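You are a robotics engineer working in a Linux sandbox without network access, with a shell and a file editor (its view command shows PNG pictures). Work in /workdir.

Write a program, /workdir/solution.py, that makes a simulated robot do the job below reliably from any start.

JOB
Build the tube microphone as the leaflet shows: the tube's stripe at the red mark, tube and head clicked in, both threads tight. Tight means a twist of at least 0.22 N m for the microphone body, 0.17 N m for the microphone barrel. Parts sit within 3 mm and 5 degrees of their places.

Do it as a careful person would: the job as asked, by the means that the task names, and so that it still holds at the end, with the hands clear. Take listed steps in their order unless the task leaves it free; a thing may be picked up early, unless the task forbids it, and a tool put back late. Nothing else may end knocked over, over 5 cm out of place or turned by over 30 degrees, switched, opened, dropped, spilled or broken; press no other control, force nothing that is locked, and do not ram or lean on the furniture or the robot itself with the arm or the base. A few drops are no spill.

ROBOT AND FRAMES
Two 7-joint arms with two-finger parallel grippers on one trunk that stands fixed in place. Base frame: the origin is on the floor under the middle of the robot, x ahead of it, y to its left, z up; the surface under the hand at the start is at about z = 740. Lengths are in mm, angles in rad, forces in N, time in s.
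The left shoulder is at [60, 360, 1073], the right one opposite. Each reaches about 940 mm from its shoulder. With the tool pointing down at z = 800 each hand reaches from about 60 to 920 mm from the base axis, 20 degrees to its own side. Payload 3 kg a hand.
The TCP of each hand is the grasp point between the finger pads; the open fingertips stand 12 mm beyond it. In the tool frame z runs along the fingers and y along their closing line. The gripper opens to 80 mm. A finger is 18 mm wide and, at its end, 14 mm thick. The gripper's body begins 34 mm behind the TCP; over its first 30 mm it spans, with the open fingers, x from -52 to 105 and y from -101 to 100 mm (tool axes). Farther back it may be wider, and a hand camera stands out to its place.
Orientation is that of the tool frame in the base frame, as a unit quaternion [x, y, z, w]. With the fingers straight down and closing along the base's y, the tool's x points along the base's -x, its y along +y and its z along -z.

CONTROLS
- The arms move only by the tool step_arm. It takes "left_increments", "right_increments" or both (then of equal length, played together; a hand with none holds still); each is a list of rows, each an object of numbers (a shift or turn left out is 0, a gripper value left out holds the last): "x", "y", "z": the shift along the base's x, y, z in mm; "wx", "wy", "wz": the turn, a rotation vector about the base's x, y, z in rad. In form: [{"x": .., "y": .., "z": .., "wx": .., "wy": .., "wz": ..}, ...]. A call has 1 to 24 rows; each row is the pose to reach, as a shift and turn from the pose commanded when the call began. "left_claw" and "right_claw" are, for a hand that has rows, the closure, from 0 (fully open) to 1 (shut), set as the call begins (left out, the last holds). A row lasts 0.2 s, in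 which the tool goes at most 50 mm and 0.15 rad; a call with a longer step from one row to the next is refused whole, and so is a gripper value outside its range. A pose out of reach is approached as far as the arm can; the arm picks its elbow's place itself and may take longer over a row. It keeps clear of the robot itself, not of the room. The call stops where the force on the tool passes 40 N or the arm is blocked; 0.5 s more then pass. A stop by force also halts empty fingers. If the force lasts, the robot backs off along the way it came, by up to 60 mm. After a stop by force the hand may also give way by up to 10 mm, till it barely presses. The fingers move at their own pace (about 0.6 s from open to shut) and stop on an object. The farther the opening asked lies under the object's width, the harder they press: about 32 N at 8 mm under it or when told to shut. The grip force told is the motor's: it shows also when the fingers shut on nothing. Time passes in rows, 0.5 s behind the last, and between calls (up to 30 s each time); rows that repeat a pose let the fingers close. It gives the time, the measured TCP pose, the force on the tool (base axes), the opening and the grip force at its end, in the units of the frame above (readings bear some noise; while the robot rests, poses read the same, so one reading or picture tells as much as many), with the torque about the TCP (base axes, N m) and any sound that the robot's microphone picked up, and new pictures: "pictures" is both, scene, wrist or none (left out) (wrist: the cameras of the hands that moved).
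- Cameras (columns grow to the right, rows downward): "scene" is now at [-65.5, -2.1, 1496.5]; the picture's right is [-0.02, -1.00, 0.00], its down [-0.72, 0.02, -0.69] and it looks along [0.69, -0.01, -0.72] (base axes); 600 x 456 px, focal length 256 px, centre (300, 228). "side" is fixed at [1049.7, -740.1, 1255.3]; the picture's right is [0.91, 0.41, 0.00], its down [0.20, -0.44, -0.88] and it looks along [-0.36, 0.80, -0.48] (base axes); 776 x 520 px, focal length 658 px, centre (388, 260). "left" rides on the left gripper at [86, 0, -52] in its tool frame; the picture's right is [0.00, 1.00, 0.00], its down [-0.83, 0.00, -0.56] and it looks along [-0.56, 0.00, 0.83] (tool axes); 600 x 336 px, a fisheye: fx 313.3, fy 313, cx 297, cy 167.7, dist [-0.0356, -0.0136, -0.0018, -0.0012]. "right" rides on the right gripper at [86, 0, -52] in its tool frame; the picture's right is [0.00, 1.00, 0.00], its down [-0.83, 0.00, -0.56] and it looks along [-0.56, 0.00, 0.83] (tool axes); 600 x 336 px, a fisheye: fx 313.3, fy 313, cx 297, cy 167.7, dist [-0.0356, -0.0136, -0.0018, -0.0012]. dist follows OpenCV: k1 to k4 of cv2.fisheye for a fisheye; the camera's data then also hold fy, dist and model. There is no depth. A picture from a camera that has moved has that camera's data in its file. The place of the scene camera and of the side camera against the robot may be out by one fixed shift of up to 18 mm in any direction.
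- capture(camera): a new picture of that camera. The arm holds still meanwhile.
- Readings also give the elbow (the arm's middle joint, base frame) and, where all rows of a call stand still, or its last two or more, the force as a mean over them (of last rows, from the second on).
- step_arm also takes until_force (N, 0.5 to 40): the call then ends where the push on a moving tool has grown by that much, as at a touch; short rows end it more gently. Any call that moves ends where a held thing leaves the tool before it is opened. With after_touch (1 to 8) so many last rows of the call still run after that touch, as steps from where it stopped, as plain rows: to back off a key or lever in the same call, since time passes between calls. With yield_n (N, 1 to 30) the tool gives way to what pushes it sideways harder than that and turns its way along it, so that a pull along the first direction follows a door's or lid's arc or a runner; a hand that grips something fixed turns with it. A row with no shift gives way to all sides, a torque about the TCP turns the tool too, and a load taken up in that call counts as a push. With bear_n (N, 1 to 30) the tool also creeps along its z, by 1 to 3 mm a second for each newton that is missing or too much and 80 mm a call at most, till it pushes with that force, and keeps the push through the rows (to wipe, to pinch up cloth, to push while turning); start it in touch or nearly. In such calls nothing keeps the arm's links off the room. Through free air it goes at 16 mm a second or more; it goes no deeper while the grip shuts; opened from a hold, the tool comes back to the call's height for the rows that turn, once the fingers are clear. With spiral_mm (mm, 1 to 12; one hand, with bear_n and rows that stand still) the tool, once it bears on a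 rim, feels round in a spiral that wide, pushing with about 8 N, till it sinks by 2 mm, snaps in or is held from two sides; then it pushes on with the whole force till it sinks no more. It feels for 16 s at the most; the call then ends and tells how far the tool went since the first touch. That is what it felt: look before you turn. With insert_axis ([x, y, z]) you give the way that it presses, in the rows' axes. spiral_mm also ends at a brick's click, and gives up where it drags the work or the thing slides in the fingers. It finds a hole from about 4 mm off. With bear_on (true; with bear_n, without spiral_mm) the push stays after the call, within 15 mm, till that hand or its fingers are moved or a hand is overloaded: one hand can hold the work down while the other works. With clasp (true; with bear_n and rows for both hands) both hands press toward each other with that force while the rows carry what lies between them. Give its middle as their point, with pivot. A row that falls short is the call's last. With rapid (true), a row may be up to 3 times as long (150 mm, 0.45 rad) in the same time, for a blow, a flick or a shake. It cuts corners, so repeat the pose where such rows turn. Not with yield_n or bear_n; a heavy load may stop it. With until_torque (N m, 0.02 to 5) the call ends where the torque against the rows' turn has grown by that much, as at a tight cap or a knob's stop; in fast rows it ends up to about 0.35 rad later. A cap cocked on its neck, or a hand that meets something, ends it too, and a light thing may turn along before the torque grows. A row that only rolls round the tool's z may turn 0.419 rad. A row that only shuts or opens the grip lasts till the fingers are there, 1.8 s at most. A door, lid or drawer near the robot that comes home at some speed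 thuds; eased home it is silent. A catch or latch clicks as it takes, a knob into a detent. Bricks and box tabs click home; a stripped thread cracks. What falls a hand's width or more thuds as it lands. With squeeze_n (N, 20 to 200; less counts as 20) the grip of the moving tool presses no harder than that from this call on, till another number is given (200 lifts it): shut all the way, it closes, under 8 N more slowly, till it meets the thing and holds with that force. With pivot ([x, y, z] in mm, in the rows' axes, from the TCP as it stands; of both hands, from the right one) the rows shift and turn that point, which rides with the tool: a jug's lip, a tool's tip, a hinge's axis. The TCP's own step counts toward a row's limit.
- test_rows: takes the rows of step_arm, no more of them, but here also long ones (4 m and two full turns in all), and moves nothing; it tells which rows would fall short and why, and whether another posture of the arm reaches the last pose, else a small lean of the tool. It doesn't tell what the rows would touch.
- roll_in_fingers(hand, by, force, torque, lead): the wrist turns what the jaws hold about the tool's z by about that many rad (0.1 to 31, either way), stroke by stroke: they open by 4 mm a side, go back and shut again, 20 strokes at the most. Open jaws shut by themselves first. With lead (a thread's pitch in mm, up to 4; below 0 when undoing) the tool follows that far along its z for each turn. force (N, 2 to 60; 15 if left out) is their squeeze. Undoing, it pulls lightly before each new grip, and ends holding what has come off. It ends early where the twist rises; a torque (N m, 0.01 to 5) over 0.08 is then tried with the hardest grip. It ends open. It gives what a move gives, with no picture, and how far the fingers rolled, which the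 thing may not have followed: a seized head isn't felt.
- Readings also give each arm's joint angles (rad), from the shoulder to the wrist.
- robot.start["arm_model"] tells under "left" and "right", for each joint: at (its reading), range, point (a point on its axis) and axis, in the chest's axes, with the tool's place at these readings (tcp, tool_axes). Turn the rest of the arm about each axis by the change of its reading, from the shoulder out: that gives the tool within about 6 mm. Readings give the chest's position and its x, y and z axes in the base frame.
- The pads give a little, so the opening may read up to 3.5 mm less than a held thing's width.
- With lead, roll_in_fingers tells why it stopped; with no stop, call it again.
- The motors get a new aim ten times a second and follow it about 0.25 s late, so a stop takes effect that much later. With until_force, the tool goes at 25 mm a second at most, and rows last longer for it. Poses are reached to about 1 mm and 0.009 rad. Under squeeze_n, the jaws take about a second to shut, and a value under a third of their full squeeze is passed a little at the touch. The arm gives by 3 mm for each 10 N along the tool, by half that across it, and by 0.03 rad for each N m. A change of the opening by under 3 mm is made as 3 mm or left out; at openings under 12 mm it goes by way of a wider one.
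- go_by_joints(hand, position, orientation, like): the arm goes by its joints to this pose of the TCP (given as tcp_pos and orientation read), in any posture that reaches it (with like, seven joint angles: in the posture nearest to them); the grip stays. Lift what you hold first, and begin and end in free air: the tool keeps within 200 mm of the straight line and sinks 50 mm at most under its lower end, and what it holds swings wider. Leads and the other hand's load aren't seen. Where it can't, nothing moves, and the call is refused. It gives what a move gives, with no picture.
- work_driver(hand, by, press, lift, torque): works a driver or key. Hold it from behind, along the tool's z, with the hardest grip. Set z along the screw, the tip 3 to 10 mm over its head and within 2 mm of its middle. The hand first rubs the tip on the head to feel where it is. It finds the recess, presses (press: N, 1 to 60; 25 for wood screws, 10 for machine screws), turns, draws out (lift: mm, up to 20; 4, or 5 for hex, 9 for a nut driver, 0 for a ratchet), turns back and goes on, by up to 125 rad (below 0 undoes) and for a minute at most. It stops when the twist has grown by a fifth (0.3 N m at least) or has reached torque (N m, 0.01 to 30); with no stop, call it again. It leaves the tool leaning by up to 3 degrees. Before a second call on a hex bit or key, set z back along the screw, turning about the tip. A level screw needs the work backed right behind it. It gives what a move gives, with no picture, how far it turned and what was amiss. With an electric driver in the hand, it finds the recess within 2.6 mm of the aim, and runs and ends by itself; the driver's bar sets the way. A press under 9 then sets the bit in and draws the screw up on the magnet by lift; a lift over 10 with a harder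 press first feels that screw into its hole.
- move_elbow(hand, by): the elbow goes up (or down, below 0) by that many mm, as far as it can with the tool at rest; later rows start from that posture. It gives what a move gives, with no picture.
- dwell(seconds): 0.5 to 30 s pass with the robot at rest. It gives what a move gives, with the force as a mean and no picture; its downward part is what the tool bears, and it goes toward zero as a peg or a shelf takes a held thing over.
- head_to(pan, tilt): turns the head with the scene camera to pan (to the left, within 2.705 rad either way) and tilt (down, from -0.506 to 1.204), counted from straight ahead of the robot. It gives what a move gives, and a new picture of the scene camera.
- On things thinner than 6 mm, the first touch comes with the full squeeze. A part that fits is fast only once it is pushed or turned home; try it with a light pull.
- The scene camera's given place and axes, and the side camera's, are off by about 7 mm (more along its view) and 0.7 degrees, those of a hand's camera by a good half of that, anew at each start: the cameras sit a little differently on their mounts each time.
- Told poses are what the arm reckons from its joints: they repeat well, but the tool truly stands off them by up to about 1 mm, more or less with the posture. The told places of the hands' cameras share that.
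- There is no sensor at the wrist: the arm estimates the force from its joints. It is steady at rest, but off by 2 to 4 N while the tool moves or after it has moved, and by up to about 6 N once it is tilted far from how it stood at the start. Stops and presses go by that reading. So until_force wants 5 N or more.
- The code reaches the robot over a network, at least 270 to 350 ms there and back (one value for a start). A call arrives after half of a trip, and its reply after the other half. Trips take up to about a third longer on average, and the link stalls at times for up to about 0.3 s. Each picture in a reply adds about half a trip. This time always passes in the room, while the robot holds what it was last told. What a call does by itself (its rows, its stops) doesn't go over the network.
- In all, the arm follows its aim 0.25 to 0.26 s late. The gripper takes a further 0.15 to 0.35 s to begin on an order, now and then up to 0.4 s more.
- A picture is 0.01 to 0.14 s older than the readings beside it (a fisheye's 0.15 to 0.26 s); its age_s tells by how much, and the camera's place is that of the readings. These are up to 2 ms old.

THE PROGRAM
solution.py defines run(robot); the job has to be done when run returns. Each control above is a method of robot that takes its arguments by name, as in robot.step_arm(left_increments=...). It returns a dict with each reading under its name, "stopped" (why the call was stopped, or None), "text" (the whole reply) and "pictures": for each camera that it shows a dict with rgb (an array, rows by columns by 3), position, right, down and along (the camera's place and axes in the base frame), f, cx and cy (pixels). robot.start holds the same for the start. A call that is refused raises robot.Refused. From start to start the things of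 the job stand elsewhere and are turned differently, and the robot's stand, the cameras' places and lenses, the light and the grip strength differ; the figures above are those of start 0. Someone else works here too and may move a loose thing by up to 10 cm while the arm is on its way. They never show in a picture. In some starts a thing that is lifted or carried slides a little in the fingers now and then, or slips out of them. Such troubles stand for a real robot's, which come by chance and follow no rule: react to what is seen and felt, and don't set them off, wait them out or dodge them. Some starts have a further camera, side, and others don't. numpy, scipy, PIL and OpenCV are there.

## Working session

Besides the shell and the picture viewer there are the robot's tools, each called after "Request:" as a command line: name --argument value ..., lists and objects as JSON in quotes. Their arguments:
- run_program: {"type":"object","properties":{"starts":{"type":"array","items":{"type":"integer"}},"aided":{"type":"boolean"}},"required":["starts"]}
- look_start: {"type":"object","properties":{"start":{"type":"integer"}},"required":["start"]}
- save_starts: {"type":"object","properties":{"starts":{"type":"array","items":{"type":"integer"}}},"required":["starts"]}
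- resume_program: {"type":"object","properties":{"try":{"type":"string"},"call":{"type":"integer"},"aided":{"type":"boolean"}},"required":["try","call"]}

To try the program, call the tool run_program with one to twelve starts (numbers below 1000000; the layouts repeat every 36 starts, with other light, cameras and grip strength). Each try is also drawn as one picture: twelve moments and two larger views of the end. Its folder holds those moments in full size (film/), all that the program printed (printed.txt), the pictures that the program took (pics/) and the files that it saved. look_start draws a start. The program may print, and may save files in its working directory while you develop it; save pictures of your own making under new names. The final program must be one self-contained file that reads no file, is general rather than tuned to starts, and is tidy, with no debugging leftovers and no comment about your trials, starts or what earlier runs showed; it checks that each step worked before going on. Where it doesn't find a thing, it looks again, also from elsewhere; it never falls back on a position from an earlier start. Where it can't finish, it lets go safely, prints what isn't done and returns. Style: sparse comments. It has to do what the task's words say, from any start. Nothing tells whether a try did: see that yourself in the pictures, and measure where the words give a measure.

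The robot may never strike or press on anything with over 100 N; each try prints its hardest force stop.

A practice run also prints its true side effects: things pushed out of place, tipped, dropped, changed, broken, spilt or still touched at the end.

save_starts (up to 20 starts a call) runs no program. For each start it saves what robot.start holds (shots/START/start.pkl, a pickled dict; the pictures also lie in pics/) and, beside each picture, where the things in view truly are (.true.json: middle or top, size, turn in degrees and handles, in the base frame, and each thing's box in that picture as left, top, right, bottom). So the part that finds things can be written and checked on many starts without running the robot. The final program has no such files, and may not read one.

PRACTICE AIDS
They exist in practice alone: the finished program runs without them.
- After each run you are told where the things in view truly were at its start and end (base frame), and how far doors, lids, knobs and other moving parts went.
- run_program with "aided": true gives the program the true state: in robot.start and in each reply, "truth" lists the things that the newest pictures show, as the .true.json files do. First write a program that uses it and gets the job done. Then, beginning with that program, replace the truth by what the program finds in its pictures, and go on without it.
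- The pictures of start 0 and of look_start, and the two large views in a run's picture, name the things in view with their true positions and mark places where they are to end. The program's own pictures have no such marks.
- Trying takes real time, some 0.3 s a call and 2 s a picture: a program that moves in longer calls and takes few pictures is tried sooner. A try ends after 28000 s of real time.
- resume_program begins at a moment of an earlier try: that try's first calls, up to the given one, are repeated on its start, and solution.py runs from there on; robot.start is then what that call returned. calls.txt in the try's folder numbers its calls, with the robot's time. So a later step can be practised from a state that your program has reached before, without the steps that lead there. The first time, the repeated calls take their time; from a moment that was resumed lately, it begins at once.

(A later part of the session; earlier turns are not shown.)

```bash
cd /workdir/dev; cat i_hands.py
```

```text
# ---------------------------------------------------------------- taking and passing parts

# Height of the grasp point on a part, and the width there: from its top end, and from its side.
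END_GRIP = {"washer": (14.5, 43), "body": (20, 52), "tube": (38, 27), "ring": (14, 39), "barrel": (76, 52),
            "head": (1, 50), "shield": (212, 10)}
SIDE_GRIP = {"tube": (8, 33), "barrel": (26, 52), "head": (-32, 23), "shield": (104, 12.6)}
SPARE_GRIPS = {"tube": ((8, 33), (28, 27), (40, 27)), "barrel": ((20, 52), (50, 52), (72, 52)),
               "body": ((8, 52), (20, 52), (42, 40))}
THREADS = ("body", "barrel")
PLAY = 16
HELD = (2, 2, 2, 1e-4, 0.05, 1e-4)  # a part's freedom in the fingers, as the other hand's camera sees it
# How parts may shift in the fingers: they slide down, and the head's ball also rolls.
SLIDES = {name: [shift(z=z) for z in (6, 11, 16, 21)] for name in ("body", "barrel", "shield")}
SLIDES["head"] = [shift(x, 0, z) @ spin(Y, swing) for x in range(-14, 15, 7) for z in range(-14, 15, 7) for swing in (-0.16, 0, 0.16)]
END_FOR_END = shift(z=88) @ spin(X, np.pi)  # lays the barrel's mouth on its shoulder
ROLLS = np.array([spin(Z, yaw) for yaw in YAWS])
Grasp = namedtuple("Grasp", "pose width cost")
Choice = namedtuple("Choice", "hand grasp opening posture")


def end_grasps(name, leans=(0,)):
    height, width = END_GRIP[name]
    return [Grasp(grasp(height + min(8 * abs(lean), 3) * (height < 15), yaw, lean), width, 1.5 * abs(lean))
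            for yaw in (YAWS[6::12] if name == "shield" else YAWS) for lean in {*leans, *np.negative(leans)}]


def side_grasps(name, leans=(0, -0.15, 0.15, 0.3, 0.5)):
    height, width = SIDE_GRIP[name]
    yaws, backs = (YAWS[::12], (6, 9)) if name == "shield" else (YAWS, (0, 5))
    return [Grasp(grasp(height, yaw, -np.pi / 2 - lean) @ shift(z=-back), width, abs(lean) + back / 10)
            for yaw in yaws for lean in leans for back in backs]


def any_grasps(name, T):
    """Grasps that will do to bring a part to a better place, or to turn it over."""
    leans, tilt = np.arange(-9, 10) / 8, between(T[:3, 2], Z)
    over = lambda height, yaws, rolls, width: [
        Grasp(inv(T) @ shift(*put(T, height * Z)) @ grasp(0, yaw, lean) @ spin(X, roll), width, abs(lean))
        for yaw in yaws for lean in leans[1::2] for roll in rolls]
    if name == "head":
        return over(0, YAWS, (-0.25, 0, 0.25), 50)
    if name not in SPARE_GRIPS:
        height, width = END_GRIP[name]
        far_reaching = [Grasp(grasp(height + 3.5, yaw) @ shift(-6) @ spin(Y, lean), width, 3)
                        for yaw in YAWS for lean in (0.7, 0.8, 0.9)]
        return end_grasps(name, leans[1::2]) + far_reaching
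    grasps = [Grasp(grasp(height, yaw, flip * tilt + lean) @ shift(z=-3), width, abs(lean))
              for height, width in SPARE_GRIPS[name] for yaw in YAWS for lean in leans
              for flip in ((1,) if abs(T[2, 2]) > 0.9 else (-1, 1))]
    if name == "tube":
        grasps += over(22, bearing(T[:, 2]) + np.array([-0.5, 0.5]) * np.pi, (0,), 71)
    return grasps


def from_above(tool, steep):
    return tool[2, 2] < -steep and abs(tool[2, 1]) < 0.55


def laid_down(name, G, width):
    """The most usual way in which a part held at G can be put on the table, and its rank. None if there is none."""
    balls = hand_balls(min(width + PLAY, 80))
    for rank, rest in enumerate(RESTS[name]):
        rests = rest @ (ROLLS if name in ROUND else ROLLS[::12])
        tools = rests @ G
        free = (tools[:, 2, :3] @ balls[:, :3].T + tools[:, 2, 3:] - balls[:, 3]).min(1) > 0
        if free.any():
            return rests[free][tools[free, 2, 2].argmin()], rank
    return None, None


def held_in(view, name, grip):
    return fit(SHAPES[name], view.holder @ grip, [view], HELD, view.holder)


def seek_held(view, name, holder, grip, freedom):
    """Fits a held part. Where the fit is poor, the part is sought as far as it may have slid."""
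    T, share = fit(SHAPES[name], holder @ grip, [view], freedom, holder)
    if share > 0.55 or name not in SLIDES:
        return T, share
    freedom = (3, freedom[1], 3, 1e-4, 0.08, 1e-4) if name == "head" else freedom
    far = max((fit(SHAPES[name], holder @ slide @ grip, [view], freedom, holder) for slide in SLIDES[name]), key=second)
    return far if far[1] > share + 0.16 else (T, share)


def swing_in(views, name, grip):
    """The angle by which a part has plainly swung between the fingers, or 0."""
    share = lambda swing: np.mean([held_in(view, name, spin(Y, swing) @ grip)[1] for view in views])
    kept = share(0)
    if kept > 0.6:
        return 0
    return max([(0, kept + 0.12), *((swing, share(swing)) for swing in np.arange(-5, 6) / 5)], key=second)[0]


class Hands(Scout):
    makeshift = False  # whether the held part has to be set down and taken anew

    def choose(self, name, grasps, hands=HANDS, play=PLAY, steep=0.6):
        """The hand that can best take a part, with its best grasp, or None."""
        T, options = self.things[name], []
        for width in {g.width for g in grasps}:
            closed, opening = hand_balls(width + 4), min(width + play, 80)
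            fit_for = [g for g in grasps if g.width == width and from_above(T @ g.pose, steep)
                       and (SHAPES[name].distance(put(g.pose, closed[:, :3])) > closed[:, 3]).all()]
            for hand in hands if fit_for else ():
                paths = [[*backed(T @ g.pose, 80, 40, 15, 0), moved(T @ g.pose, 25 * Z)] for g in fit_for]
                scores, postures = self.plan(hand, paths, opening, skip=(OTHER[hand], name))
                options += [(score - g.cost - 2 * abs((T @ g.pose)[2, 1]), Choice(hand, g, opening, q))
                            for score, g, q in zip(scores, fit_for, postures) if score > -np.inf]
        return max(options, key=lambda option: option[0])[1] if options else None

    def best_grasp(self, name, users):
        """A grasp that gets the part by its top end into one of these hands, at once or by passing it."""
        givers = [OTHER[hand] for hand in users]
        if self.things[name][2, 2] < 0.9:
            return name in SIDE_GRIP and self.choose(name, side_grasps(name), givers)
        return (self.choose(name, end_grasps(name), users)
                or name not in THREADS and self.choose(name, end_grasps(name, (0.15, 0.3, 0.45)), users)
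                or name == "shield" and self.choose(name, side_grasps(name, (-0.3, -0.4, -0.5)), givers, steep=0))

    def spare_grasp(self, name, below=np.inf):
        """A grasp from which the part can be set down elsewhere, on a rest ranked below this."""
        T, ranked, steep = self.things[name], {}, 0.35 + 0.25 * self.caution
        if name == "shield" and T[2, 2] > 0.9:
            return self.choose(name, end_grasps(name, (0, 0.3)))
        for g in any_grasps(name, T) if name in ROUND else side_grasps(name):
            rest, rank = laid_down(name, g.pose, g.width) if from_above(T @ g.pose, steep) else (None, None)
            if rest is not None and rank < below:
                ranked.setdefault(rank, []).append(g._replace(cost=g.cost + 1 + (rest @ g.pose)[2, 2]))
        choices = (self.choose(name, ranked[rank], play=play, steep=steep) for rank in sorted(ranked) for play in (PLAY, 8))
        return next(filter(None, choices), None)

    def sight(self, hand, name):
        """Looks at a thing close up. Tells whether it is there."""
        view, T = self.look(hand), self.things[name]
        if name == "foot":
            self.sight_work(view)
            return True
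        if T[2, 2] > 0.9 and (name == "shield" or T[2, 3] > TABLE + 10):
            return self.note(name, *fit(SHAPES[name], T, [view], STANDING, others=self.known(name, "rack")), 0.3)
        return self.spot(name, view)

    def close_in(self, hand, name, G, width, T):
        """Feels its way to the grasp G on a part at T, and shuts the fingers. Draws back if that fails."""
        opening = self.opening(hand)
        self.glide(hand, T @ G @ shift(z=-25))
        self.step(hand, T @ G, 25, until_force=12)
        if gap(self.at[hand], T @ G) < 4:
            self.jaws(hand, max(width - (5.5 if name == "ring" else 12), 0))
        if not width - min(8, width / 2) < self.opening(hand) < width + 5.5 or self.slack(hand):
            self.makeshift = True
            self.jaws(hand, opening)
            self.glide(hand, T @ G @ shift(z=-80))
            raise Trouble(f"the fingers didn't get hold of the {name}")
        self.held[hand], self.widths[hand] = (name, inv(G)), self.opening(hand)

    def pick(self, name, choice):
        """Grips a part, unless a close look shows that the grasp won't do."""
        hand, G, planned = choice.hand, choice.grasp.pose, self.things[name]
        self.park(OTHER[hand])
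        self.jaws(hand, choice.opening)
        self.travel(hand, choice.posture)
        for distance in (80, 40):
            if not self.sight(hand, name):
                raise Trouble(f"the {name} isn't where it was")
            T = rolled_like(self.things[name], planned) if name in ROUND else self.things[name]
            path = backed(T @ G, distance, 40, 15, 0)
            if (gap(T, planned) > 15 or between(T[:3, 2], planned[:3, 2]) > 0.3
                    or self.plan(hand, [path], choice.opening, from_here=True, skip=(name,))[0][0] == -np.inf):
                return False
            self.glide(hand, path[0])
            self.glide(hand, path[1])
            planned = T
        self.close_in(hand, name, G, choice.grasp.width, T)
        del self.things[name]
        return True

    def check_load(self, hand):
        """A picture of the held part, which also tells how far that has slid in the fingers."""
        view, (name, grip) = self.look(hand), self.held[hand]
        T, share = seek_held(view, name, view.tool, grip, (3, 0.2, 3, 1e-4, 1e-4, 1e-4))
        if share > 0.35 and name != "ring":  # the ring is squeezed out of its shape
            self.held[hand] = name, inv(view.tool) @ T
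        return view

    def open_up(self, hand):
        name, grip = self.held.pop(hand)
        self.things[name] = self.at[hand] @ grip
        self.jaws(hand, min(self.widths[hand] + PLAY, 80))

    def let_go(self, hand, back=60):
        if hand in self.held:
            self.open_up(hand)
        self.glide(hand, self.at[hand] @ shift(z=-back))

    def lower(self, hand):
        """Lowers the held part till it touches, and lets it go, however it lies in the fingers."""
        self.step(hand, moved(self.at[hand], (TABLE - self.at[hand][2, 3]) * Z), 25, until_force=8)
        self.let_go(hand)

    def free_spots(self):
        """Places on the mat, the roomiest and nearest to the middle first."""
        spots = lattice(range(440, 821, 30), range(-330, 331, 30), (TABLE + 20,), 0)[:, :3]
        room = np.minimum(self.room(spots), self.room(spots + 80 * Z))
        merit = np.minimum(room, 130) - 0.15 * np.linalg.norm(spots[:, :2] - (600, 0), axis=1)
        return [shift(*spots[k, :2], TABLE) for k in np.argsort(-merit) if room[k] > 55]

    def put_down(self, hand, users=None):
        """Sets the held part down, where it can be taken well for these hands."""
        self.check_load(hand)
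        name, grip = self.held[hand]
        rest, rank = laid_down(name, inv(grip) @ shift(z=-2), self.widths[hand])
        for spot in self.free_spots()[:40] if rest is not None else ():
            places = spot @ ROLLS @ rest
            paths = [[moved(T, 65 * Z), *backed(T, 0, 60)] for T in places @ inv(grip)]
            scores, postures = self.plan(hand, paths, self.widths[hand] + PLAY, (name, grip), floor=TABLE - 2, skip=(OTHER[hand],))
            for k in np.argsort(-scores)[:min(4, (scores > -np.inf).sum())]:
                self.things[name] = places[k]
                handy = not users or self.best_grasp(name, users) or rank and self.spare_grasp(name, rank)
                del self.things[name]
                if handy:
                    self.park(OTHER[hand])
                    self.travel(hand, postures[k])
                    for force in (6, 18):  # a part that hangs askew touches early, and is pressed flat
                        if gap(self.at[hand], paths[k][1]) > 6:
                            self.step(hand, moved(paths[k][1], -3 * Z), 18, until_force=force)
                    self.let_go(hand)
                    self.things[name] = places[k]
                    return
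        if users:
            return self.put_down(hand)
        self.park(OTHER[hand])
        self.go(hand, [[spot @ grasp(2 * EXTENT[name] + 20, yaw)] for spot in self.free_spots()[:6] for yaw in YAWS[::4]])
        self.lower(hand)

    def meet(self, holder, own, theirs, opening):
        """Slants the held part between the hands, and brings the other one before the grasp `theirs`."""
        other = OTHER[holder]
        name, grip = self.held[holder]
        grip = rolled_like(grip, inv(own))
        self.held[holder] = name, grip
        side = self.arms[holder if own[2, 2] < -0.7 else other].side
        sites = np.array([shift(x, y, z) @ spin(Z, yaw + side * np.pi / 2) @ spin(Y, np.pi / 4) @ shift(z=-END_GRIP[name][0])
                          for x in range(450, 751, 60) for y in range(-200, 201, 100) for z in (860, 900, 950, 1000)
                          for yaw in (-0.5, 0, 0.5)])
        sweep = circle(110, END_GRIP[name][0] + 55, 20)[0]
        sites = sites[[self.room(put(T, sweep)).min() > 40 for T in sites]]
        holding, first = self.plan(holder, [backed(T @ inv(grip), 0, 50, 100) for T in sites], 60, (name, grip), skip=(other,))
        coming, _ = self.plan(other, [backed(T @ theirs, 80, 40, 0) for T in sites], opening, skip=(holder,))
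        merit = holding + coming - sites[:, 2, 3] / 150
        for k in np.argsort(-merit)[:min(12, (merit > -np.inf).sum())]:
            if self.plan(other, [backed(sites[k] @ theirs, 80, 40, 0)], opening, partner=first[k], skip=(name,))[0][0] > -np.inf:
                self.park(other)
                self.travel(holder, first[k])
                self.jaws(other, opening)
                self.check_load(holder)
                self.go(other, [backed(self.at[holder] @ self.held[holder][1] @ theirs, 80, 40, 0)], skip=(name,))
                return
        raise Trouble(f"there is no room for both hands at the {name}")

    def watch(self, holder):
        """The other hand's picture of the held part."""
        view = self.look(OTHER[holder])
        view.holder = self.at[holder]
        view.blockers.append((view.holder, hand_solid(self.opening(holder))))
        return view

    def face(self, holder):
        """Brings the other hand before the free end of the held part. Gives its grasp and width there."""
        name, grip = self.held[holder]
        end = grasp(END_GRIP[name][0], np.pi if name in ROUND else np.pi / 2), END_GRIP[name][1]
        side = side_grasps(name)[0][:2]
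        own, theirs = (end, side) if grip[2, 2] < -0.7 else (side, end)
        self.meet(holder, own[0], theirs[0], theirs[1] + PLAY)
        return theirs

    def hand_over(self, giver):
        """Passes a part that is held from its side to the other hand's grip on its top end, or the other way."""
        taker, name = OTHER[giver], self.held[giver][0]
        G, width = self.face(giver)
        for _ in range(2):
            view, grip = self.watch(giver), self.held[giver][1]
            T, share = seek_held(view, name, view.holder, grip, HELD)
            if name == "barrel" and held_in(view, name, grip @ END_FOR_END)[1] > share + 0.12:
                self.held[giver], self.makeshift = (name, grip @ END_FOR_END), True
                raise Trouble("the barrel is the wrong way round")
            self.glide(taker, T @ G @ shift(z=-50))
        self.close_in(taker, name, G, width, T)
        del self.held[giver]
        self.jaws(giver, 80)
        self.glide(giver, self.at[giver] @ shift(z=-80))

    def pushes(self, name, way):
        """Paths on which the shut fingers come down just behind a part, and push it this way."""
        T, balls = self.things[name], hand_balls(0)
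        for x, y, yaw, lean, roll in self.random.uniform(-1, 1, (200, 5)) * (8, 8, np.pi, 0.4, 0.3):
            tool = shift(*put(T, BULK[name][:, :3]).mean(0)[:2] + (x, y), TABLE + 18) @ grasp(0, yaw, lean) @ spin(X, roll)
            while (SHAPES[name].distance(put(inv(T) @ tool, balls[:, :3])) - balls[:, 3]).min() < 5:
                tool = moved(tool, -4 * way)
            yield [*backed(tool, 80, 0), moved(tool, 30 * way), *backed(moved(tool, 60 * way), 0, 80)]

    def push_clear(self, name):
        """Pushes a part that no grasp fits to where one does, or else towards more room."""
        T, paths, gains = self.things[name], [], []
        for way in ROLLS[:, :3, 0] if name in ROUND else ():
            rooms = [self.room(put(T, BULK[name][:, :3]) + length * way, name).min() for length in range(0, 61, 10)]
            if min(rooms) > min(rooms[0] - 1, 8):
                self.things[name] = moved(T, 45 * way)
                handy = bool(self.spare_grasp(name))
                self.things[name] = T
                if handy or min(rooms[-1], 60) > rooms[0] + 5:
                    paths += self.pushes(name, way)
                    gains += [3 * handy + min(rooms[-1], 90) / 30 - 3 * path[0][2, 2] for path in paths[len(gains):]]
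        rates = {hand: (self.plan(hand, paths, 0, skip=(OTHER[hand], name))[0] + gains).max() for hand in HANDS if paths}
        hand, rate = max(rates.items(), key=second, default=(None, -np.inf))
        if rate == -np.inf:
            raise Trouble(f"no hand can take the {name}")
        self.park(OTHER[hand])
        self.jaws(hand, 0)
        _, begin, _, end, _ = paths[self.go(hand, paths, -np.array(gains), skip=(name,))]
        self.glide(hand, begin @ shift(z=-30))
        if not self.step(hand, begin, 25, until_force=8):
            self.step(hand, end, 20, until_force=10)
        self.things[name] = moved(self.things[name], 0.7 * (self.at[hand] - begin)[:3, 3] * (1, 1, 0))
        self.let_go(hand, 80)
        self.jaws(hand, 80)
        self.spot(name, self.look(hand))

    def take(self, name, users):
        """Gets a part by its top end into one of these hands, and tells which."""
        for _ in range(14):
            hand = next(iter(self.held), None)
            if hand and self.makeshift:
                self.empty(users)
            elif hand and self.held[hand][1][2, 2] > -0.7:
                self.hand_over(hand)
            elif hand:
                return hand
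            elif name not in self.things:
                raise Trouble(f"the {name} isn't to be seen")
            else:
                best = not self.perched(name, self.things[name]) and self.best_grasp(name, users)
                choice, self.makeshift = best or self.spare_grasp(name), not best
                if not choice and self.caution > 0:
                    self.caution -= 0.5
                elif not choice:
                    self.push_clear(name)
                elif self.pick(name, choice):
                    self.glide(choice.hand, moved(self.at[choice.hand], 25 * Z), 60)
        raise Trouble(f"no hand can take the {name}")

    def empty(self, users=None):
        """Sets down what is held."""
        for hand, (name, grip) in list(self.held.items()):
            if laid_down(name, inv(grip) @ shift(z=-2), self.widths[hand])[0] is None and name in SIDE_GRIP:
                self.hand_over(hand)
            self.put_down(next(iter(self.held)), users)
```

Request:
run_program --starts '[399,391,360,364,285,377,309,298]' --aided true

```text
start 399: the program ran to its end; ended at 1426 s after 684 calls; force stops 1, the hardest at 43 N; side effects: none; picture: runs/072_start399/film.png
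truly, at the start (base frame, mm): microphone foot middle [852.0, -262.0, 762.0], turned 180.0 degrees; shock washer middle [630.0, -247.0, 747.0], turned 70.0 degrees; tube damper ring middle [752.0, 222.0, 746.0], turned 68.0 degrees; pop shield middle [590.0, 332.0, 852.0], turned 90.0 degrees; microphone body middle [649.0, -13.0, 764.0], turned 39.0 degrees; microphone tube middle [589.0, 117.0, 756.0], turned 115.0 degrees; microphone barrel middle [794.0, -8.0, 766.0], turned -177.0 degrees; capsule head middle [449.0, 326.0, 765.0], turned -52.0 degrees; drum head middle [440.0, -655.0, 809.0], turned -90.0 degrees; leaflet middle [363.0, -35.0, 873.0], turned 93.0 degrees
truly, at the end (base frame, mm): microphone foot middle [594.0, -112.0, 762.0], turned 152.0 degrees; shock washer middle [621.0, -126.0, 766.0], turned 74.0 degrees; tube damper ring middle [620.0, -126.0, 844.0], turned 4.0 degrees; pop shield middle [547.0, -88.0, 871.0], turned 152.0 degrees; microphone body middle [620.0, -126.0, 797.0], turned 93.0 degrees; microphone tube middle [620.0, -126.0, 843.0], turned 93.0 degrees; microphone barrel middle [620.0, -126.0, 851.0], turned 72.0 degrees; capsule head middle [620.0, -126.0, 928.0], turned 77.0 degrees; drum head middle [440.0, -655.0, 809.0], turned -90.0 degrees
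[185] Trouble with the body: TEST DROP of the body.
[373] Trouble with the tube: the tube doesn't go on.
[425] Trouble with the ring: the ring isn't where it was.
[475] Trouble with the ring: TEST DROP of the ring.
[684] The microphone is built.
[684] calls 684 real 1534

start 391: the program ran to its end; ended at 951 s after 404 calls; force stops 0; side effects: none; picture: runs/072_start391/film.png
truly, at the start (base frame, mm): microphone foot middle [572.0, 37.0, 762.0], turned -87.0 degrees; shock washer middle [733.0, -64.0, 747.0], turned 120.0 degrees; tube damper ring middle [730.0, 276.0, 746.0], turned 52.0 degrees; pop shield middle [590.0, 432.0, 852.0], turned 90.0 degrees; microphone body middle [731.0, 119.0, 764.0], turned 159.0 degrees; microphone tube middle [600.0, 203.0, 756.0], turned 61.0 degrees; microphone barrel middle [696.0, -322.0, 766.0], turned -93.0 degrees; capsule head middle [505.0, 242.0, 765.0], turned -149.0 degrees; leaflet middle [364.0, 38.0, 873.0], turned 93.0 degrees; drum head middle [440.0, -555.0, 809.0], turned -90.0 degrees
truly, at the end (base frame, mm): microphone foot middle [572.0, 37.0, 762.0], turned -87.0 degrees; shock washer middle [570.0, 67.0, 766.0], turned 139.0 degrees; tube damper ring middle [730.0, 276.0, 746.0], turned 52.0 degrees; pop shield middle [590.0, 432.0, 852.0], turned 90.0 degrees; microphone body middle [975.0, 47.0, 766.0], turned -153.0 degrees; microphone tube middle [600.0, 203.0, 756.0], turned 61.0 degrees; microphone barrel middle [696.0, -322.0, 766.0], turned -93.0 degrees; capsule head middle [505.0, 242.0, 765.0], turned -149.0 degrees; drum head middle [440.0, -555.0, 809.0], turned -90.0 degrees
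[76] Trouble with the body: TEST DROP of the body.
[149] Trouble with the body: the body has slipped out of the fingers.
[187] Trouble with the body: no hand can take the body.
[253] Trouble with the body: no hand can take the body.
[290] Trouble with the body: no hand can take the body.
[326] Trouble with the body: no hand can take the body.
[359] Trouble with the body: no hand can take the body.
[401] Trouble with the body: no hand can take the body.
[401] Stopped: the body couldn't be put in place.
[404] Not fitted: body, tube, ring, barrel, head, shield.
[404] calls 404 real 1004

start 360: the program ran to its end; ended at 1664 s after 736 calls; force stops 1, the hardest at 40 N; side effects: none; picture: runs/072_start360/film.png
truly, at the start (base frame, mm): microphone foot middle [775.0, 28.0, 762.0], turned -165.0 degrees; shock washer middle [643.0, -176.0, 747.0], turned -14.0 degrees; tube damper ring middle [498.0, 58.0, 746.0], turned 52.0 degrees; pop shield middle [590.0, 332.0, 852.0], turned 90.0 degrees; microphone body middle [542.0, -238.0, 764.0], turned 93.0 degrees; microphone tube middle [656.0, 166.0, 756.0], turned -23.0 degrees; microphone barrel middle [692.0, -355.0, 766.0], turned 154.0 degrees; capsule head middle [531.0, 222.0, 760.0], turned -154.0 degrees; leaflet middle [356.0, -42.0, 873.0], turned 90.0 degrees; drum head middle [440.0, -655.0, 809.0], turned -90.0 degrees
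truly, at the end (base frame, mm): microphone foot middle [673.0, -3.0, 762.0], turned -166.0 degrees; shock washer middle [702.0, 5.0, 766.0], turned -29.0 degrees; tube damper ring middle [702.0, 4.0, 844.0], turned 5.0 degrees; pop shield middle [623.0, -16.0, 871.0], turned 14.0 degrees; microphone body middle [702.0, 5.0, 797.0], turned 100.0 degrees; microphone tube middle [702.0, 5.0, 843.0], turned 101.0 degrees; microphone barrel middle [702.0, 5.0, 851.0], turned -80.0 degrees; capsule head middle [702.0, 5.0, 928.0], turned 15.0 degrees; drum head middle [440.0, -655.0, 809.0], turned -90.0 degrees
[114] Trouble with the body: TEST DROP of the body.
[188] Trouble with the body: the body has slipped out of the fingers.
[541] Trouble with the head: TEST DROP of the head.
[650] Trouble with the shield: the shield doesn't go on.
[664] Trouble with the shield: the shield doesn't go on.
[736] The microphone is built.
[736] calls 736 real 1878

start 364: the program ran to its end; ended at 1668 s after 792 calls; force stops 0; side effects: none; picture: runs/072_start364/film.png
truly, at the start (base frame, mm): microphone foot middle [816.0, 110.0, 762.0], turned -10.0 degrees; shock washer middle [566.0, -84.0, 747.0], turned -119.0 degrees; tube damper ring middle [519.0, 222.0, 746.0], turned -53.0 degrees; pop shield middle [590.0, 432.0, 852.0], turned 90.0 degrees; microphone body middle [783.0, -122.0, 764.0], turned 177.0 degrees; microphone tube middle [765.0, 266.0, 756.0], turned 137.0 degrees; microphone barrel middle [625.0, 90.0, 766.0], turned -77.0 degrees; capsule head middle [508.0, 360.0, 765.0], turned 168.0 degrees; leaflet middle [365.0, 48.0, 873.0], turned 90.0 degrees
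truly, at the end (base frame, mm): microphone foot middle [762.0, 152.0, 762.0], turned 17.0 degrees; shock washer middle [733.0, 143.0, 766.0], turned -94.0 degrees; tube damper ring middle [733.0, 143.0, 844.0], turned -71.0 degrees; pop shield middle [811.0, 167.0, 871.0], turned 17.0 degrees; microphone body middle [733.0, 143.0, 797.0], turned 149.0 degrees; microphone tube middle [733.0, 143.0, 843.0], turned 148.0 degrees; microphone barrel middle [733.0, 143.0, 851.0], turned -77.0 degrees; capsule head middle [733.0, 143.0, 928.0], turned 25.0 degrees; drum head middle [440.0, -555.0, 809.0], turned -90.0 degrees
[131] Trouble with the body: TEST DROP of the body.
[372] Trouble with the ring: TEST DROP of the ring.
[436] Trouble with the ring: the ring doesn't sit in its place.
[638] Trouble with the head: no hand can take the head.
[792] The microphone is built.
[792] calls 792 real 1713

start 285: the program ran to its end; ended at 839 s after 361 calls; force stops 1, the hardest at 40 N; side effects: none; picture: runs/072_start285/film.png
truly, at the start (base frame, mm): microphone foot middle [590.0, 37.0, 762.0], turned 172.0 degrees; shock washer middle [754.0, 9.0, 747.0], turned -47.0 degrees; tube damper ring middle [703.0, 198.0, 746.0], turned -163.0 degrees; pop shield middle [590.0, 482.0, 852.0], turned 90.0 degrees; microphone body middle [805.0, 122.0, 764.0], turned 43.0 degrees; microphone tube middle [642.0, 166.0, 756.0], turned -33.0 degrees; microphone barrel middle [612.0, -173.0, 766.0], turned 9.0 degrees; capsule head middle [652.0, 421.0, 765.0], turned -135.0 degrees; leaflet middle [374.0, 167.0, 873.0], turned 93.0 degrees
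truly, at the end (base frame, mm): microphone foot middle [684.0, 22.0, 762.0], turned 173.0 degrees; shock washer middle [969.0, 371.0, 762.0], turned 44.0 degrees; tube damper ring middle [703.0, 198.0, 746.0], turned -163.0 degrees; pop shield middle [590.0, 482.0, 852.0], turned 90.0 degrees; microphone body middle [805.0, 122.0, 764.0], turned 43.0 degrees; microphone tube middle [642.0, 166.0, 756.0], turned -33.0 degrees; microphone barrel middle [612.0, -173.0, 766.0], turned 9.0 degrees; capsule head middle [652.0, 421.0, 765.0], turned -135.0 degrees; drum head middle [440.0, -505.0, 809.0], turned -90.0 degrees; drum shell middle [495.0, -790.0, 790.0], turned -90.0 degrees
[54] Trouble with the washer: TEST DROP of the washer.
[98] Trouble with the washer: the washer isn't where it was.
[159] Trouble with the washer: the washer isn't where it was.
[208] Trouble with the washer: stopped in row 3 (right hand): the force on the tool passed its limit at 40 N (the readings are from after the stop); the commanded pose is now the measured one.
[252] Trouble with the washer: no hand can take the washer.
[284] Trouble with the washer: no hand can take the washer.
[323] Trouble with the washer: no hand can take the washer.
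[359] Trouble with the washer: no hand can take the washer.
[359] Stopped: the washer couldn't be put in place.
[361] Not fitted: washer, body, tube, ring, barrel, head, shield.
[361] calls 361 real 902

start 377: the program ran to its end; ended at 849 s after 363 calls; force stops 0; side effects: none; picture: runs/072_start377/film.png
truly, at the start (base frame, mm): microphone foot middle [643.0, -24.0, 762.0], turned -119.0 degrees; shock washer middle [823.0, -27.0, 747.0], turned 22.0 degrees; tube damper ring middle [771.0, 217.0, 746.0], turned -34.0 degrees; pop shield middle [590.0, 332.0, 852.0], turned 90.0 degrees; microphone body middle [645.0, -197.0, 764.0], turned -9.0 degrees; microphone tube middle [651.0, 179.0, 756.0], turned 157.0 degrees; microphone barrel middle [758.0, -233.0, 766.0], turned -14.0 degrees; capsule head middle [442.0, 258.0, 765.0], turned 19.0 degrees; leaflet middle [402.0, -44.0, 873.0], turned 96.0 degrees
truly, at the end (base frame, mm): microphone foot middle [612.0, 6.0, 762.0], turned -153.0 degrees; shock washer middle [873.0, -41.0, 747.0], turned 21.0 degrees; tube damper ring middle [771.0, 217.0, 746.0], turned -34.0 degrees; pop shield middle [590.0, 332.0, 852.0], turned 90.0 degrees; microphone body middle [645.0, -197.0, 764.0], turned -9.0 degrees; microphone tube middle [651.0, 179.0, 756.0], turned 157.0 degrees; microphone barrel middle [758.0, -233.0, 766.0], turned -14.0 degrees; capsule head middle [442.0, 258.0, 765.0], turned 19.0 degrees; drum head middle [440.0, -655.0, 809.0], turned -90.0 degrees
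[38] Trouble with the washer: no hand can take the washer.
[82] Trouble with the washer: no hand can take the washer.
[123] Trouble with the washer: no hand can take the washer.
[206] Trouble with the washer: no hand can take the washer.
[244] Trouble with the washer: no hand can take the washer.
[285] Trouble with the washer: no hand can take the washer.
[323] Trouble with the washer: no hand can take the washer.
[360] Trouble with the washer: no hand can take the washer.
[360] Stopped: the washer couldn't be put in place.
[363] Not fitted: washer, body, tube, ring, barrel, head, shield.
[363] calls 363 real 853

start 309: the program ran to its end; ended at 890 s after 363 calls; force stops 0; side effects: none; picture: runs/072_start309/film.png
truly, at the start (base frame, mm): microphone foot middle [763.0, -55.0, 762.0], turned -52.0 degrees; shock washer middle [675.0, -273.0, 747.0], turned -131.0 degrees; tube damper ring middle [711.0, 108.0, 746.0], turned -103.0 degrees; pop shield middle [590.0, 332.0, 852.0], turned 90.0 degrees; microphone body middle [569.0, -41.0, 764.0], turned 26.0 degrees; microphone tube middle [542.0, 187.0, 756.0], turned 150.0 degrees; microphone barrel middle [553.0, -216.0, 766.0], turned -137.0 degrees; capsule head middle [763.0, 226.0, 765.0], turned -177.0 degrees; leaflet middle [396.0, 93.0, 873.0], turned 86.0 degrees; drum head middle [440.0, -655.0, 809.0], turned -90.0 degrees
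truly, at the end (base frame, mm): microphone foot middle [680.0, -59.0, 762.0], turned -112.0 degrees; shock washer middle [1024.0, -108.0, 762.0], turned 28.0 degrees; tube damper ring middle [711.0, 108.0, 746.0], turned -103.0 degrees; pop shield middle [590.0, 332.0, 852.0], turned 90.0 degrees; microphone body middle [569.0, -41.0, 764.0], turned 26.0 degrees; microphone tube middle [542.0, 187.0, 756.0], turned 150.0 degrees; microphone barrel middle [553.0, -216.0, 766.0], turned -137.0 degrees; capsule head middle [763.0, 226.0, 765.0], turned -177.0 degrees; drum head middle [440.0, -655.0, 809.0], turned -90.0 degrees
[82] Trouble with the washer: TEST DROP of the washer.
[127] Trouble with the washer: no hand can take the washer.
[160] Trouble with the washer: no hand can take the washer.
[220] Trouble with the washer: no hand can take the washer.
[253] Trouble with the washer: no hand can take the washer.
[283] Trouble with the washer: no hand can take the washer.
[319] Trouble with the washer: no hand can take the washer.
[360] Trouble with the washer: no hand can take the washer.
[360] Stopped: the washer couldn't be put in place.
[363] Not fitted: washer, body, tube, ring, barrel, head, shield.
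[363] calls 363 real 980

start 298: the program ran to its end; ended at 872 s after 391 calls; force stops 0; side effects: none; picture: runs/072_start298/film.png
truly, at the start (base frame, mm): microphone foot middle [678.0, 0.0, 762.0], turned 128.0 degrees; shock washer middle [843.0, -33.0, 747.0], turned 114.0 degrees; tube damper ring middle [790.0, 343.0, 746.0], turned 50.0 degrees; pop shield middle [640.0, 382.0, 852.0], turned 90.0 degrees; microphone body middle [775.0, -223.0, 764.0], turned -114.0 degrees; microphone tube middle [655.0, 174.0, 756.0], turned -103.0 degrees; microphone barrel middle [552.0, -282.0, 766.0], turned 172.0 degrees; capsule head middle [517.0, 353.0, 765.0], turned 129.0 degrees; leaflet middle [415.0, 30.0, 873.0], turned 88.0 degrees; drum head middle [490.0, -605.0, 809.0], turned -90.0 degrees
truly, at the end (base frame, mm): microphone foot middle [678.0, 0.0, 762.0], turned 128.0 degrees; shock washer middle [792.0, -120.0, 761.0], turned -118.0 degrees; tube damper ring middle [790.0, 343.0, 746.0], turned 50.0 degrees; pop shield middle [640.0, 382.0, 852.0], turned 90.0 degrees; microphone body middle [775.0, -223.0, 764.0], turned -114.0 degrees; microphone tube middle [655.0, 174.0, 756.0], turned -103.0 degrees; microphone barrel middle [552.0, -282.0, 766.0], turned 172.0 degrees; capsule head middle [517.0, 353.0, 765.0], turned 129.0 degrees; drum head middle [490.0, -605.0, 809.0], turned -90.0 degrees
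[53] Trouble with the washer: TEST DROP of the washer.
[102] Trouble with the washer: no hand can take the washer.
[152] Trouble with the washer: no hand can take the washer.
[217] Trouble with the washer: no hand can take the washer.
[264] Trouble with the washer: no hand can take the washer.
[302] Trouble with the washer: no hand can take the washer.
[347] Trouble with the washer: no hand can take the washer.
[389] Trouble with the washer: no hand can take the washer.
[389] Stopped: the washer couldn't be put in place.
[391] Not fitted: washer, body, tube, ring, barrel, head, shield.
[391] calls 391 real 818
```

```bash
cd /workdir/dev; cat lg.sh; W=200 ./lg.sh 072_start377 0 125 | grep -v " fit " | head -120
```

```text
#!/bin/bash
# lg.sh run [from] [to] : short log
d=$(ls -d /workdir/runs/*$1 | tail -1)
awk -F'[][]' -v a=${2:-0} -v b=${3:-99999} '$2>=a && $2<=b' $d/log.txt | grep -v "go_by_joints.*[0-9] *$" | grep -v "step_arm.*{} ->.*[0-9] *$" | grep -v "capture" | grep -v " choose " | sed -E 's/ M \[[^]]*\]//; s/\[0\. 0\. 0\. 0\. 0\. 0\.\] //; s/the force on the tool changed by as much as was asked/felt/; s/ +/ /g' | cut -c1-${W:-330}
[24] best leaflet q 0.40 [403.27 -43.74 740. ] hd 96 tilt 0
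[24] best rack q 0.53 [590.47 269.47 740. ] hd 90 tilt 0
[24] best foot q 0.61 [643.16 -24.59 740. ] hd -119 tilt 0
[24] best ring q 0.44 [771.45 217.05 740. ] hd 0 tilt 0
[24] best barrel q 0.47 [ 808.92 -246.18 766.63] hd 166 tilt 90
[24] best body q 0.48 [ 645.16 -197.54 740. ] hd -5 tilt 0
[24] best tube q 0.41 [653.35 156.65 758.09] hd 96 tilt 96
[24] best head q 0.52 [430.89 253.66 764.72] hd -161 tilt 90
[24] best washer q 0.56 [823.85 -27.87 740. ] hd 0 tilt 0
[29] spot tube True [652.94 156.93 758.09] hd 96 tilt 96
[29] confirm tube True [652.94 156.93 758.09] hd 96 tilt 96 TRUE tube [651.0, 179.0, 756.0] yaw 157.0 tilt 96 z [732.0, 779.0]
[29] CHECKPOINT foot
[29] foot_course [643.16 -24.59 740. ] hd -119 tilt 0 -> []
[29] DONE foot True TRUE foot [643.0, -24.0, 762.0] yaw -119.0 tilt 0 z [740.0, 785.0]
[29] CHECKPOINT washer
[33] t90 step_arm right {'right_claw': 0.26} -> [ 399.7 -520.2 1130.3] F [ 1. -0.6 1.3] w 59.1 0.2 
[36] best washer q 0.56 [859.26 -37.94 740. ] hd 0 tilt 0
[36] spot washer True [859.26 -37.94 740. ] hd 0 tilt 0
[38] spot washer True [871.86 -42.11 740. ] hd 0 tilt 0
[38] PRINT Trouble with the washer: no hand can take the washer.
[76] best tube q 0.49 [652.64 156.67 758.13] hd 96 tilt 96
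[76] spot tube True [652.63 156.89 758.01] hd 96 tilt 96
[76] confirm tube True [652.63 156.89 758.01] hd 96 tilt 96 TRUE tube [651.0, 179.0, 756.0] yaw 157.0 tilt 96 z [732.0, 779.0]
[82] spot washer True [873.61 -41.1 740. ] hd 0 tilt 0
[82] confirm washer True [873.61 -41.1 740. ] hd 0 tilt 0 TRUE washer [873.0, -41.0, 747.0] yaw 21.0 tilt 0 z [740.0, 754.0]
[82] PRINT Trouble with the washer: no hand can take the washer.
[117] best tube q 0.45 [652.79 157.14 757.9 ] hd 96 tilt 96
[117] spot tube True [652.79 156.95 757.77] hd 96 tilt 96
[117] confirm tube True [652.79 156.95 757.77] hd 96 tilt 96 TRUE tube [651.0, 179.0, 756.0] yaw 157.0 tilt 96 z [732.0, 779.0]
[123] spot washer True [872.59 -42.05 740. ] hd 0 tilt 0
[123] confirm washer True [872.59 -42.05 740. ] hd 0 tilt 0 TRUE washer [873.0, -41.0, 747.0] yaw 21.0 tilt 0 z [740.0, 754.0]
[123] PRINT Trouble with the washer: no hand can take the washer.
```

```bash
cd /workdir/dev; cat d_parts.py; cat z_debug.py; cat Tpics.py
```

```text
# ---------------------------------------------------------------- the parts
# Each has z along its axis as built.

PLATE = 19
STUD, SLOT = shift(-30.2, 0, PLATE), shift(52.5, 0, PLATE + 19)
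BOARD = shift(y=-96) @ spin(X, -np.pi / 6)
MARK_TOP = 48.5
PIN_HOLES = [(8.75 * np.cos(a), 8.75 * np.sin(a), 48, 1.5) for a in (np.arange(8) + 0.5) * np.pi / 4]
SHAPES = {
    "foot": Group(painted("black", Box((-85.3, 85.3), (-55, 55), (0, 16.3))),
                  painted("black", Plain(np.eye(4), Box((-80, 80), (-50, 50), (0, PLATE)))),
                  painted("steel", Placed(STUD, Cone(0, 25, 5, rims=(1,)))),
                  painted("steel", Placed(SLOT, Box((-9, 9), (-13, 13), (-19, 0)))),
                  Placed(SLOT, Drawing([rectangle((-3, 3), (-7.2, 7.2), 0)]))),
    "washer": Group(painted("black", Cone(0, 14, 21.5)), Drawing(circles=[(0, 0, 14, 5.5)])),
    "body": Group(painted("white", Plain(np.eye(4), Cone(0, 6, 25))), Cone(0, 26.6, 26.3),
                  painted("brass", Cone(26.6, 32.3, 22.4, rims=(0,))), painted("white", Cone(32.3, 48, 19.8)),
                  Drawing([rectangle((11.4, 20), (-1.4, 1.4), MARK_TOP)], [*PIN_HOLES, (0, 0, 0, 5)])),
    "tube": Group(Cone(-14, 0, 3.6, rims=(0,)), painted("brown", Cone(0, 16, 16.4)),
                  Cone(16, 44, 13.4, rims=(), clear=True), painted("steel", Plain(np.eye(4), Cone(16, 46, 10))),
                  Plain(np.eye(4), Ball(44, 14)), Dome(46, 10.9)),
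    "ring": Group(painted("red", Cone(0, 12, 19.5, bore=13.5))),
    "barrel": Group(Cone(0, 4, 26.2, bore=22.5, rims=(0,)), painted("white", Cone(4, 82, 26.2)),
                    Cone(82, 86, 26.2, rims=(1,)), painted("white", Cone(86, 94.5, 26.2, 23.5, rims=())),
                    Cone(94.5, 99, 23.5, 13, rims=()), Cone(99, 104, 12.1), Drawing(circles=[(0, 0, 104, 6.3)])),
    "head": Group(painted("steel", Ball(0, 24.6)), Cone(-5.2, 5.2, 25), painted("steel", Cone(-36.4, -21, 11.6)),
                  painted("brass", Cone(-46.4, -36.4, 5.9, rims=(0,)))),
    "shield": Group(painted("black", Placed(shift(z=180) @ spin(Y, np.pi / 2),
                                            Group(Cone(-4.9, 4.9, 40, bore=35), Cone(-1, 1, 35, rims=())))),
                    painted("black", Box((-6.3, 6.3), (-6.3, 6.3), (85, 123))), Cone(19.5, 140, 3.6, rims=()),
                    Box((-9, 9), (-11.2, 11.2), (18, 19.5)), Plain(np.eye(4), Box((-2, 2), (-6, 6), (0, 18)))),
    "rack": Group(painted("wood", Box((-85, 85), (-25, 25), (0, 20))), Box((-106, 106), (-11, 11), (0, 2)),
                  Drawing(circles=[(0, 0, 20, 6)])),
    "leaflet": Group(painted("white", Placed(BOARD, Box((-210, 210), (0, 4), (0, 304)))),
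                     Plain(shift(y=97) @ spin(X, 0.155), Box((-210, 210), (-8, 0), (0, 266)))),
}
FITTINGS, STEM = Group(*SHAPES["foot"].solids[2:]), Group(*SHAPES["shield"].solids[1:])
EASEL = Group(Drawing([[(x, y, z) for x in (-213, 213) for y, z in ((-98, 0), (56, 266), (100, 0))]]))  # the leaflet's corners
EXTENT = {"foot": 105, "washer": 26, "body": 56, "tube": 62, "ring": 24, "barrel": 110, "head": 52, "shield": 225,
          "rack": 108, "leaflet": 340}
ROUND = ("washer", "body", "tube", "ring", "barrel", "head")
MIDDLE = {"tube": 8, "barrel": 44, "body": 24, "shield": 180}
# Rise, roll and tilt where a part lies unevenly.
WOBBLE = {"head": (0.7, 1e-4, 0.25), "body": (1, 1e-4, 0.05), "shield": (3, 0.1, 0.04)}
SLACK = {"leaflet": 10, "shield": 12}


def lying(height, degrees):
    return shift(z=height) @ spin(Y, np.radians(degrees))


UPRIGHT = np.eye(4)
ENDS = np.array([UPRIGHT, spin(Z, np.pi)])
# The ways a thing can rest on the table, the usual one first.
RESTS = {"leaflet": [UPRIGHT], "rack": [UPRIGHT], "foot": [UPRIGHT], "tube": [lying(18, 96)],
         "washer": [UPRIGHT, lying(21.5, 90)], "ring": [UPRIGHT, lying(19.5, 90)], "barrel": [lying(26, 90), UPRIGHT],
         "body": [UPRIGHT, lying(26, 90), lying(33.2, 110), lying(48, 180)],
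         "head": [lying(25, tilt) for tilt in (90, 66, 125, 160)], "shield": [lying(6, 91) @ shift(z=-180)]}


def bulk(name):
    """Small balls that line a part."""
    span = np.arange(-220, 221, 10)
    points = np.stack(np.meshgrid(span, span, span + 5), -1).reshape(-1, 3)
    points = points[abs(SHAPES[name].distance(points) + 3) < 5]
    return np.c_[points, np.full(len(points), 5)]


BULK = {name: bulk(name) for name in (*ROUND, "foot", "shield")}


# ================================================================ DEBUG (dev only)
import pickle, time, re, copy
np.set_printoptions(precision=2, suppress=True, linewidth=200)
DBG = dict(n=0, views=[], log=None, truth={}, t0=time.time())
def dlog(*a):
    if DBG['log'] is None: DBG['log'] = open('log.txt', 'w')
    print(f"[{DBG['n']}]", *a, file=DBG['log'], flush=True)
_call = Rig.call
def _dcall(self, control, **k):
    try: r = _call(self, control, **k)
    except Refusal as e:
        dlog('REFUSED', e, k.get('hand'), np.array(k.get('like', 0)), 'from', self.joints(k.get('hand', 'left'))); DBG['refused'] = DBG.get('refused', 0) + 1; raise
    DBG['n'] += 1
    hand = k.get('hand') or k.get('camera') or ('left' if 'left_increments' in k else 'right')
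    opts = {a: (round(b, 2) if isinstance(b, float) else b) for a, b in k.items() if not a.endswith('increments') and a not in ('position', 'like', 'orientation', 'hand', 'camera') and (a, b) != ('squeeze_n', 200)}
    rows = k.get(hand + '_increments')
    way = np.array([rows[-1].get(c, 0) for c in ('x', 'y', 'z', 'wx', 'wy', 'wz')]) if rows else ''
    extra = [l for l in r['text'].split('\n') if not re.match(r'(left_|right_|time_s|chest|head pan)', l)] if control != 'capture' else []
    g = self.reading
    if not DBG.get('quiet') or r['stopped']: dlog(f"t{g['time_s']:.0f}", control, hand, way, opts, '->', np.array(g[hand + '_tcp_pos']), 'F', np.array(g[hand + '_ft_force']), 'M', np.array(g[hand + '_moment']), 'w', g[hand + '_grip_width'], g[hand + '_finger_force'], re.sub(r"\w+ joints allow[^]]*]|the commanded pose.*|stops so far: \d+, the hardest at \d+ N", '', ' '.join(extra)))
    for t in r.get('truth', ()):
        DBG['truth'][t['name']] = t
    return r
Rig.call = _dcall
_look = Rig.look
def _dlook(self, hand):
    v = _look(self, hand)
    v.n, v.fits = DBG['n'], []
    DBG['views'].append(dict(n=v.n, hand=hand, picture=v.picture, mount=v.mount, opening=v.opening, cast=v.cast, fits=v.fits,
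                             things=dict(self.things), held=dict(self.held), at=dict(self.at), truth=dict(DBG['truth'])))
    return v
Rig.look = _dlook
_fit = fit
def fit(shape, T, views, freedom, frame=None, others=()):
    R, share = _fit(shape, T, views, freedom, frame, others)
    axes = np.eye(3) if frame is None else frame[:3, :3]
    if len(views) == 1 and hasattr(views[0], 'fits'):
        name = next((n for n, s in SHAPES.items() if s is shape), 'group')
        v = views[0]
        v.fits.append((name, R, share, v.project(put(R, visible_outline(v, shape, R, others)[0])), __import__('sys')._getframe(1).f_code.co_name))
        if v.fits[-1][-1] != 'settle' and __import__('sys')._getframe(3).f_code.co_name != '<lambda>' and (v.fits[-1][-1] != '<lambda>' or freedom[4] + freedom[5] < 0.05):
            dlog('   fit', name, v.fits[-1][-1], f'{share:.2f}', 'at', R[:3, 3], 'moved', (R[:3, 3] - T[:3, 3]) @ axes, np.degrees(rotvec(R[:3, :3] @ T[:3, :3].T) @ axes))
    return R, share
def _wrap(cls, name, show=lambda self, r, a: ''):
    f = getattr(cls, name)
    def g(self, *a, **k):
        r = f(self, *a, **k)
        dlog('  ', name, *[x for x in a if isinstance(x, str)], show(self, r, a))
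        return r
    setattr(cls, name, g)
_P = lambda T: f"{T[:3, 3]} hd {np.degrees(bearing(T[:, 2 if T[2, 2] < .99 else 0])):.0f} tilt {np.degrees(np.arccos(np.clip(T[2, 2], -1, 1))):.0f}"
_wrap(Search, 'best', lambda s, r, a: f'{s.name} q {r[1]:.2f} {_P(r[0])}')
_wrap(Scout, 'spot', lambda s, r, a: f'{r} {_P(s.things[a[0]])}')
_wrap(Hands, 'choose', lambda s, r, a: r and f'{r.hand} w{r.grasp.width} cost {r.grasp.cost:.2f}')
_stripe = stripe_in
def stripe_in(p, f):
    r = _stripe(p, f); dlog('   stripe', np.degrees(r[0]).round(1), round(r[1], 2), [(round(np.degrees(a)), round(float(b), 2)) for a, b in (peak(x.filled(0)) for x in p)]); return r
_swing = swing_in
def swing_in(views, name, *a):
    r = _swing(views, name, *a); r and dlog('   swing_in', name, r); return r
def TR(name):
    t = DBG['truth'].get({'foot':'microphone foot','washer':'shock washer','ring':'tube damper ring','body':'microphone body','tube':'microphone tube','barrel':'microphone barrel','head':'capsule head','shield':'pop shield'}[name])
    return t and f"TRUE {name} {t['centre']} yaw {t['yaw']} tilt {t['tilt']} z {t['foot_top_z']}"
def checkpoint(job, tag):
    dlog('CHECKPOINT', tag)
    pickle.dump({k: v for k, v in job.__dict__.items() if k not in ('robot', 'reading', 'fences')} | dict(n=DBG['n'], fence_ends=[b.ends for b in job.fences], reading={k: v for k, v in job.reading.items() if k != 'pictures'}, arms=None, model={k: job.reading.get(k) for k in ('arm_model', 'chest position')}), open(f'cp_{DBG["n"]}_{tag}.pkl', 'wb'))
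def restore(robot, cls, blob):
    import base64
    st = pickle.loads(base64.b64decode(blob))
    robot.start.update({k: v for k, v in st['model'].items() if k not in robot.start})
    cls.camera_ahead = lambda s, h: 0
    job = cls(robot); DBG['n'] = st.pop('n')
    job.fences = [Box(*e) for e in st.pop('fence_ends')]
    for k in ('arms', 'model', 'reading'): st.pop(k)
    job.__dict__.update(st)
    return job
def dump():
    for d in DBG['views']:
        d['picture'] = dict(d['picture'])
        d['picture']['rgb'] = cv2.imencode('.png', d['picture']['rgb'])[1]
    pickle.dump(DBG['views'], open('views.pkl', 'wb'))
    print('calls', DBG['n'], 'real', round(time.time() - DBG['t0']))

_wrap(Builder, 'height', lambda s, r, a: f'{s.held[a[0]][0]} {r:.1f}')
_wrap(Builder, 'stands_at', lambda s, r, a: f'{r:.1f} {TR(a[0])}')
_wrap(Planner, 'foot_course', lambda s, r, a: f'{_P(s.things["foot"])} -> ' + str([([d is drag for d in DRAGS].index(True), len(way) - 1, _P(way[-1])) for drag, way in r]))
_wrap(Hands, 'push_clear'); _wrap(Hands, 'put_down'); _wrap(Hands, 'hand_over')
_tw = Builder.twist
def _twist(self, hand):
    DBG['quiet'] = True; r = _tw(self, hand); DBG['quiet'] = False; DBG.setdefault('tw', []).append(r); return r
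Builder.twist = _twist
_wrap(Builder, 'tighten', lambda s, r, a: f"{r} {DBG.pop('tw')}")
_persist = Builder.persist
def _dpersist(self, name, *a):
    checkpoint(self, name); r = _persist(self, name, *a); dlog('DONE', name, r, TR(name)); return r
_wrap(Scout, 'sight_work', lambda s, r, a: f"{_P(s.things['foot'])} {TR('foot')}")
_wrap(Hands, 'check_load', lambda s, r, a: f"{s.held[a[0]][0]} at {inv(s.held[a[0]][1])[:3, 3]} z {s.held[a[0]][1][:3, 2]} {TR(s.held[a[0]][0])}")
_wrap(Builder, 'pluck_ring', lambda s, r, a: r)
_wrap(Scout, 'confirm', lambda s, r, a: f"{r} {a[0] in s.things and _P(s.things[a[0]])} {TR(a[0])}"); _wrap(Hands, 'lower')
Builder.persist = _dpersist
_print = print
def print(*a, **k):
    e = __import__('sys').exception()
    if 'file' not in k and e and not isinstance(e, Trouble): a += (__import__('traceback').format_exc(),)
    if 'file' not in k: dlog('PRINT', *a); _print(f"[{DBG['n']}]", *a)
    else: _print(*a, **k)
import sys,glob,os
from PIL import Image, ImageDraw
def pics(run):
    d=glob.glob(f'/workdir/runs/*{run}')[-1]
    caps=[int(l.split()[0]) for l in open(d+'/calls.txt') if l.strip().endswith('capture')]
    fs=sorted(f for f in glob.glob(d+'/pics/*.png') if not os.path.basename(f).startswith('000'))
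    assert len(caps)==len(fs),(len(caps),len(fs))
    return dict(zip(caps,fs))
if __name__=='__main__':
    m=pics(sys.argv[1]); ns=list(map(int,sys.argv[2:]))
    im=Image.new('RGB',(1200,336*((len(ns)+1)//2)))
    for k,n in enumerate(ns):
        p=Image.open(m[n]).convert('RGB'); ImageDraw.Draw(p).text((4,4),str(n),fill='yellow'); im.paste(p,(600*(k%2),336*(k//2)))
    im.save('/tmp/a.png')
```

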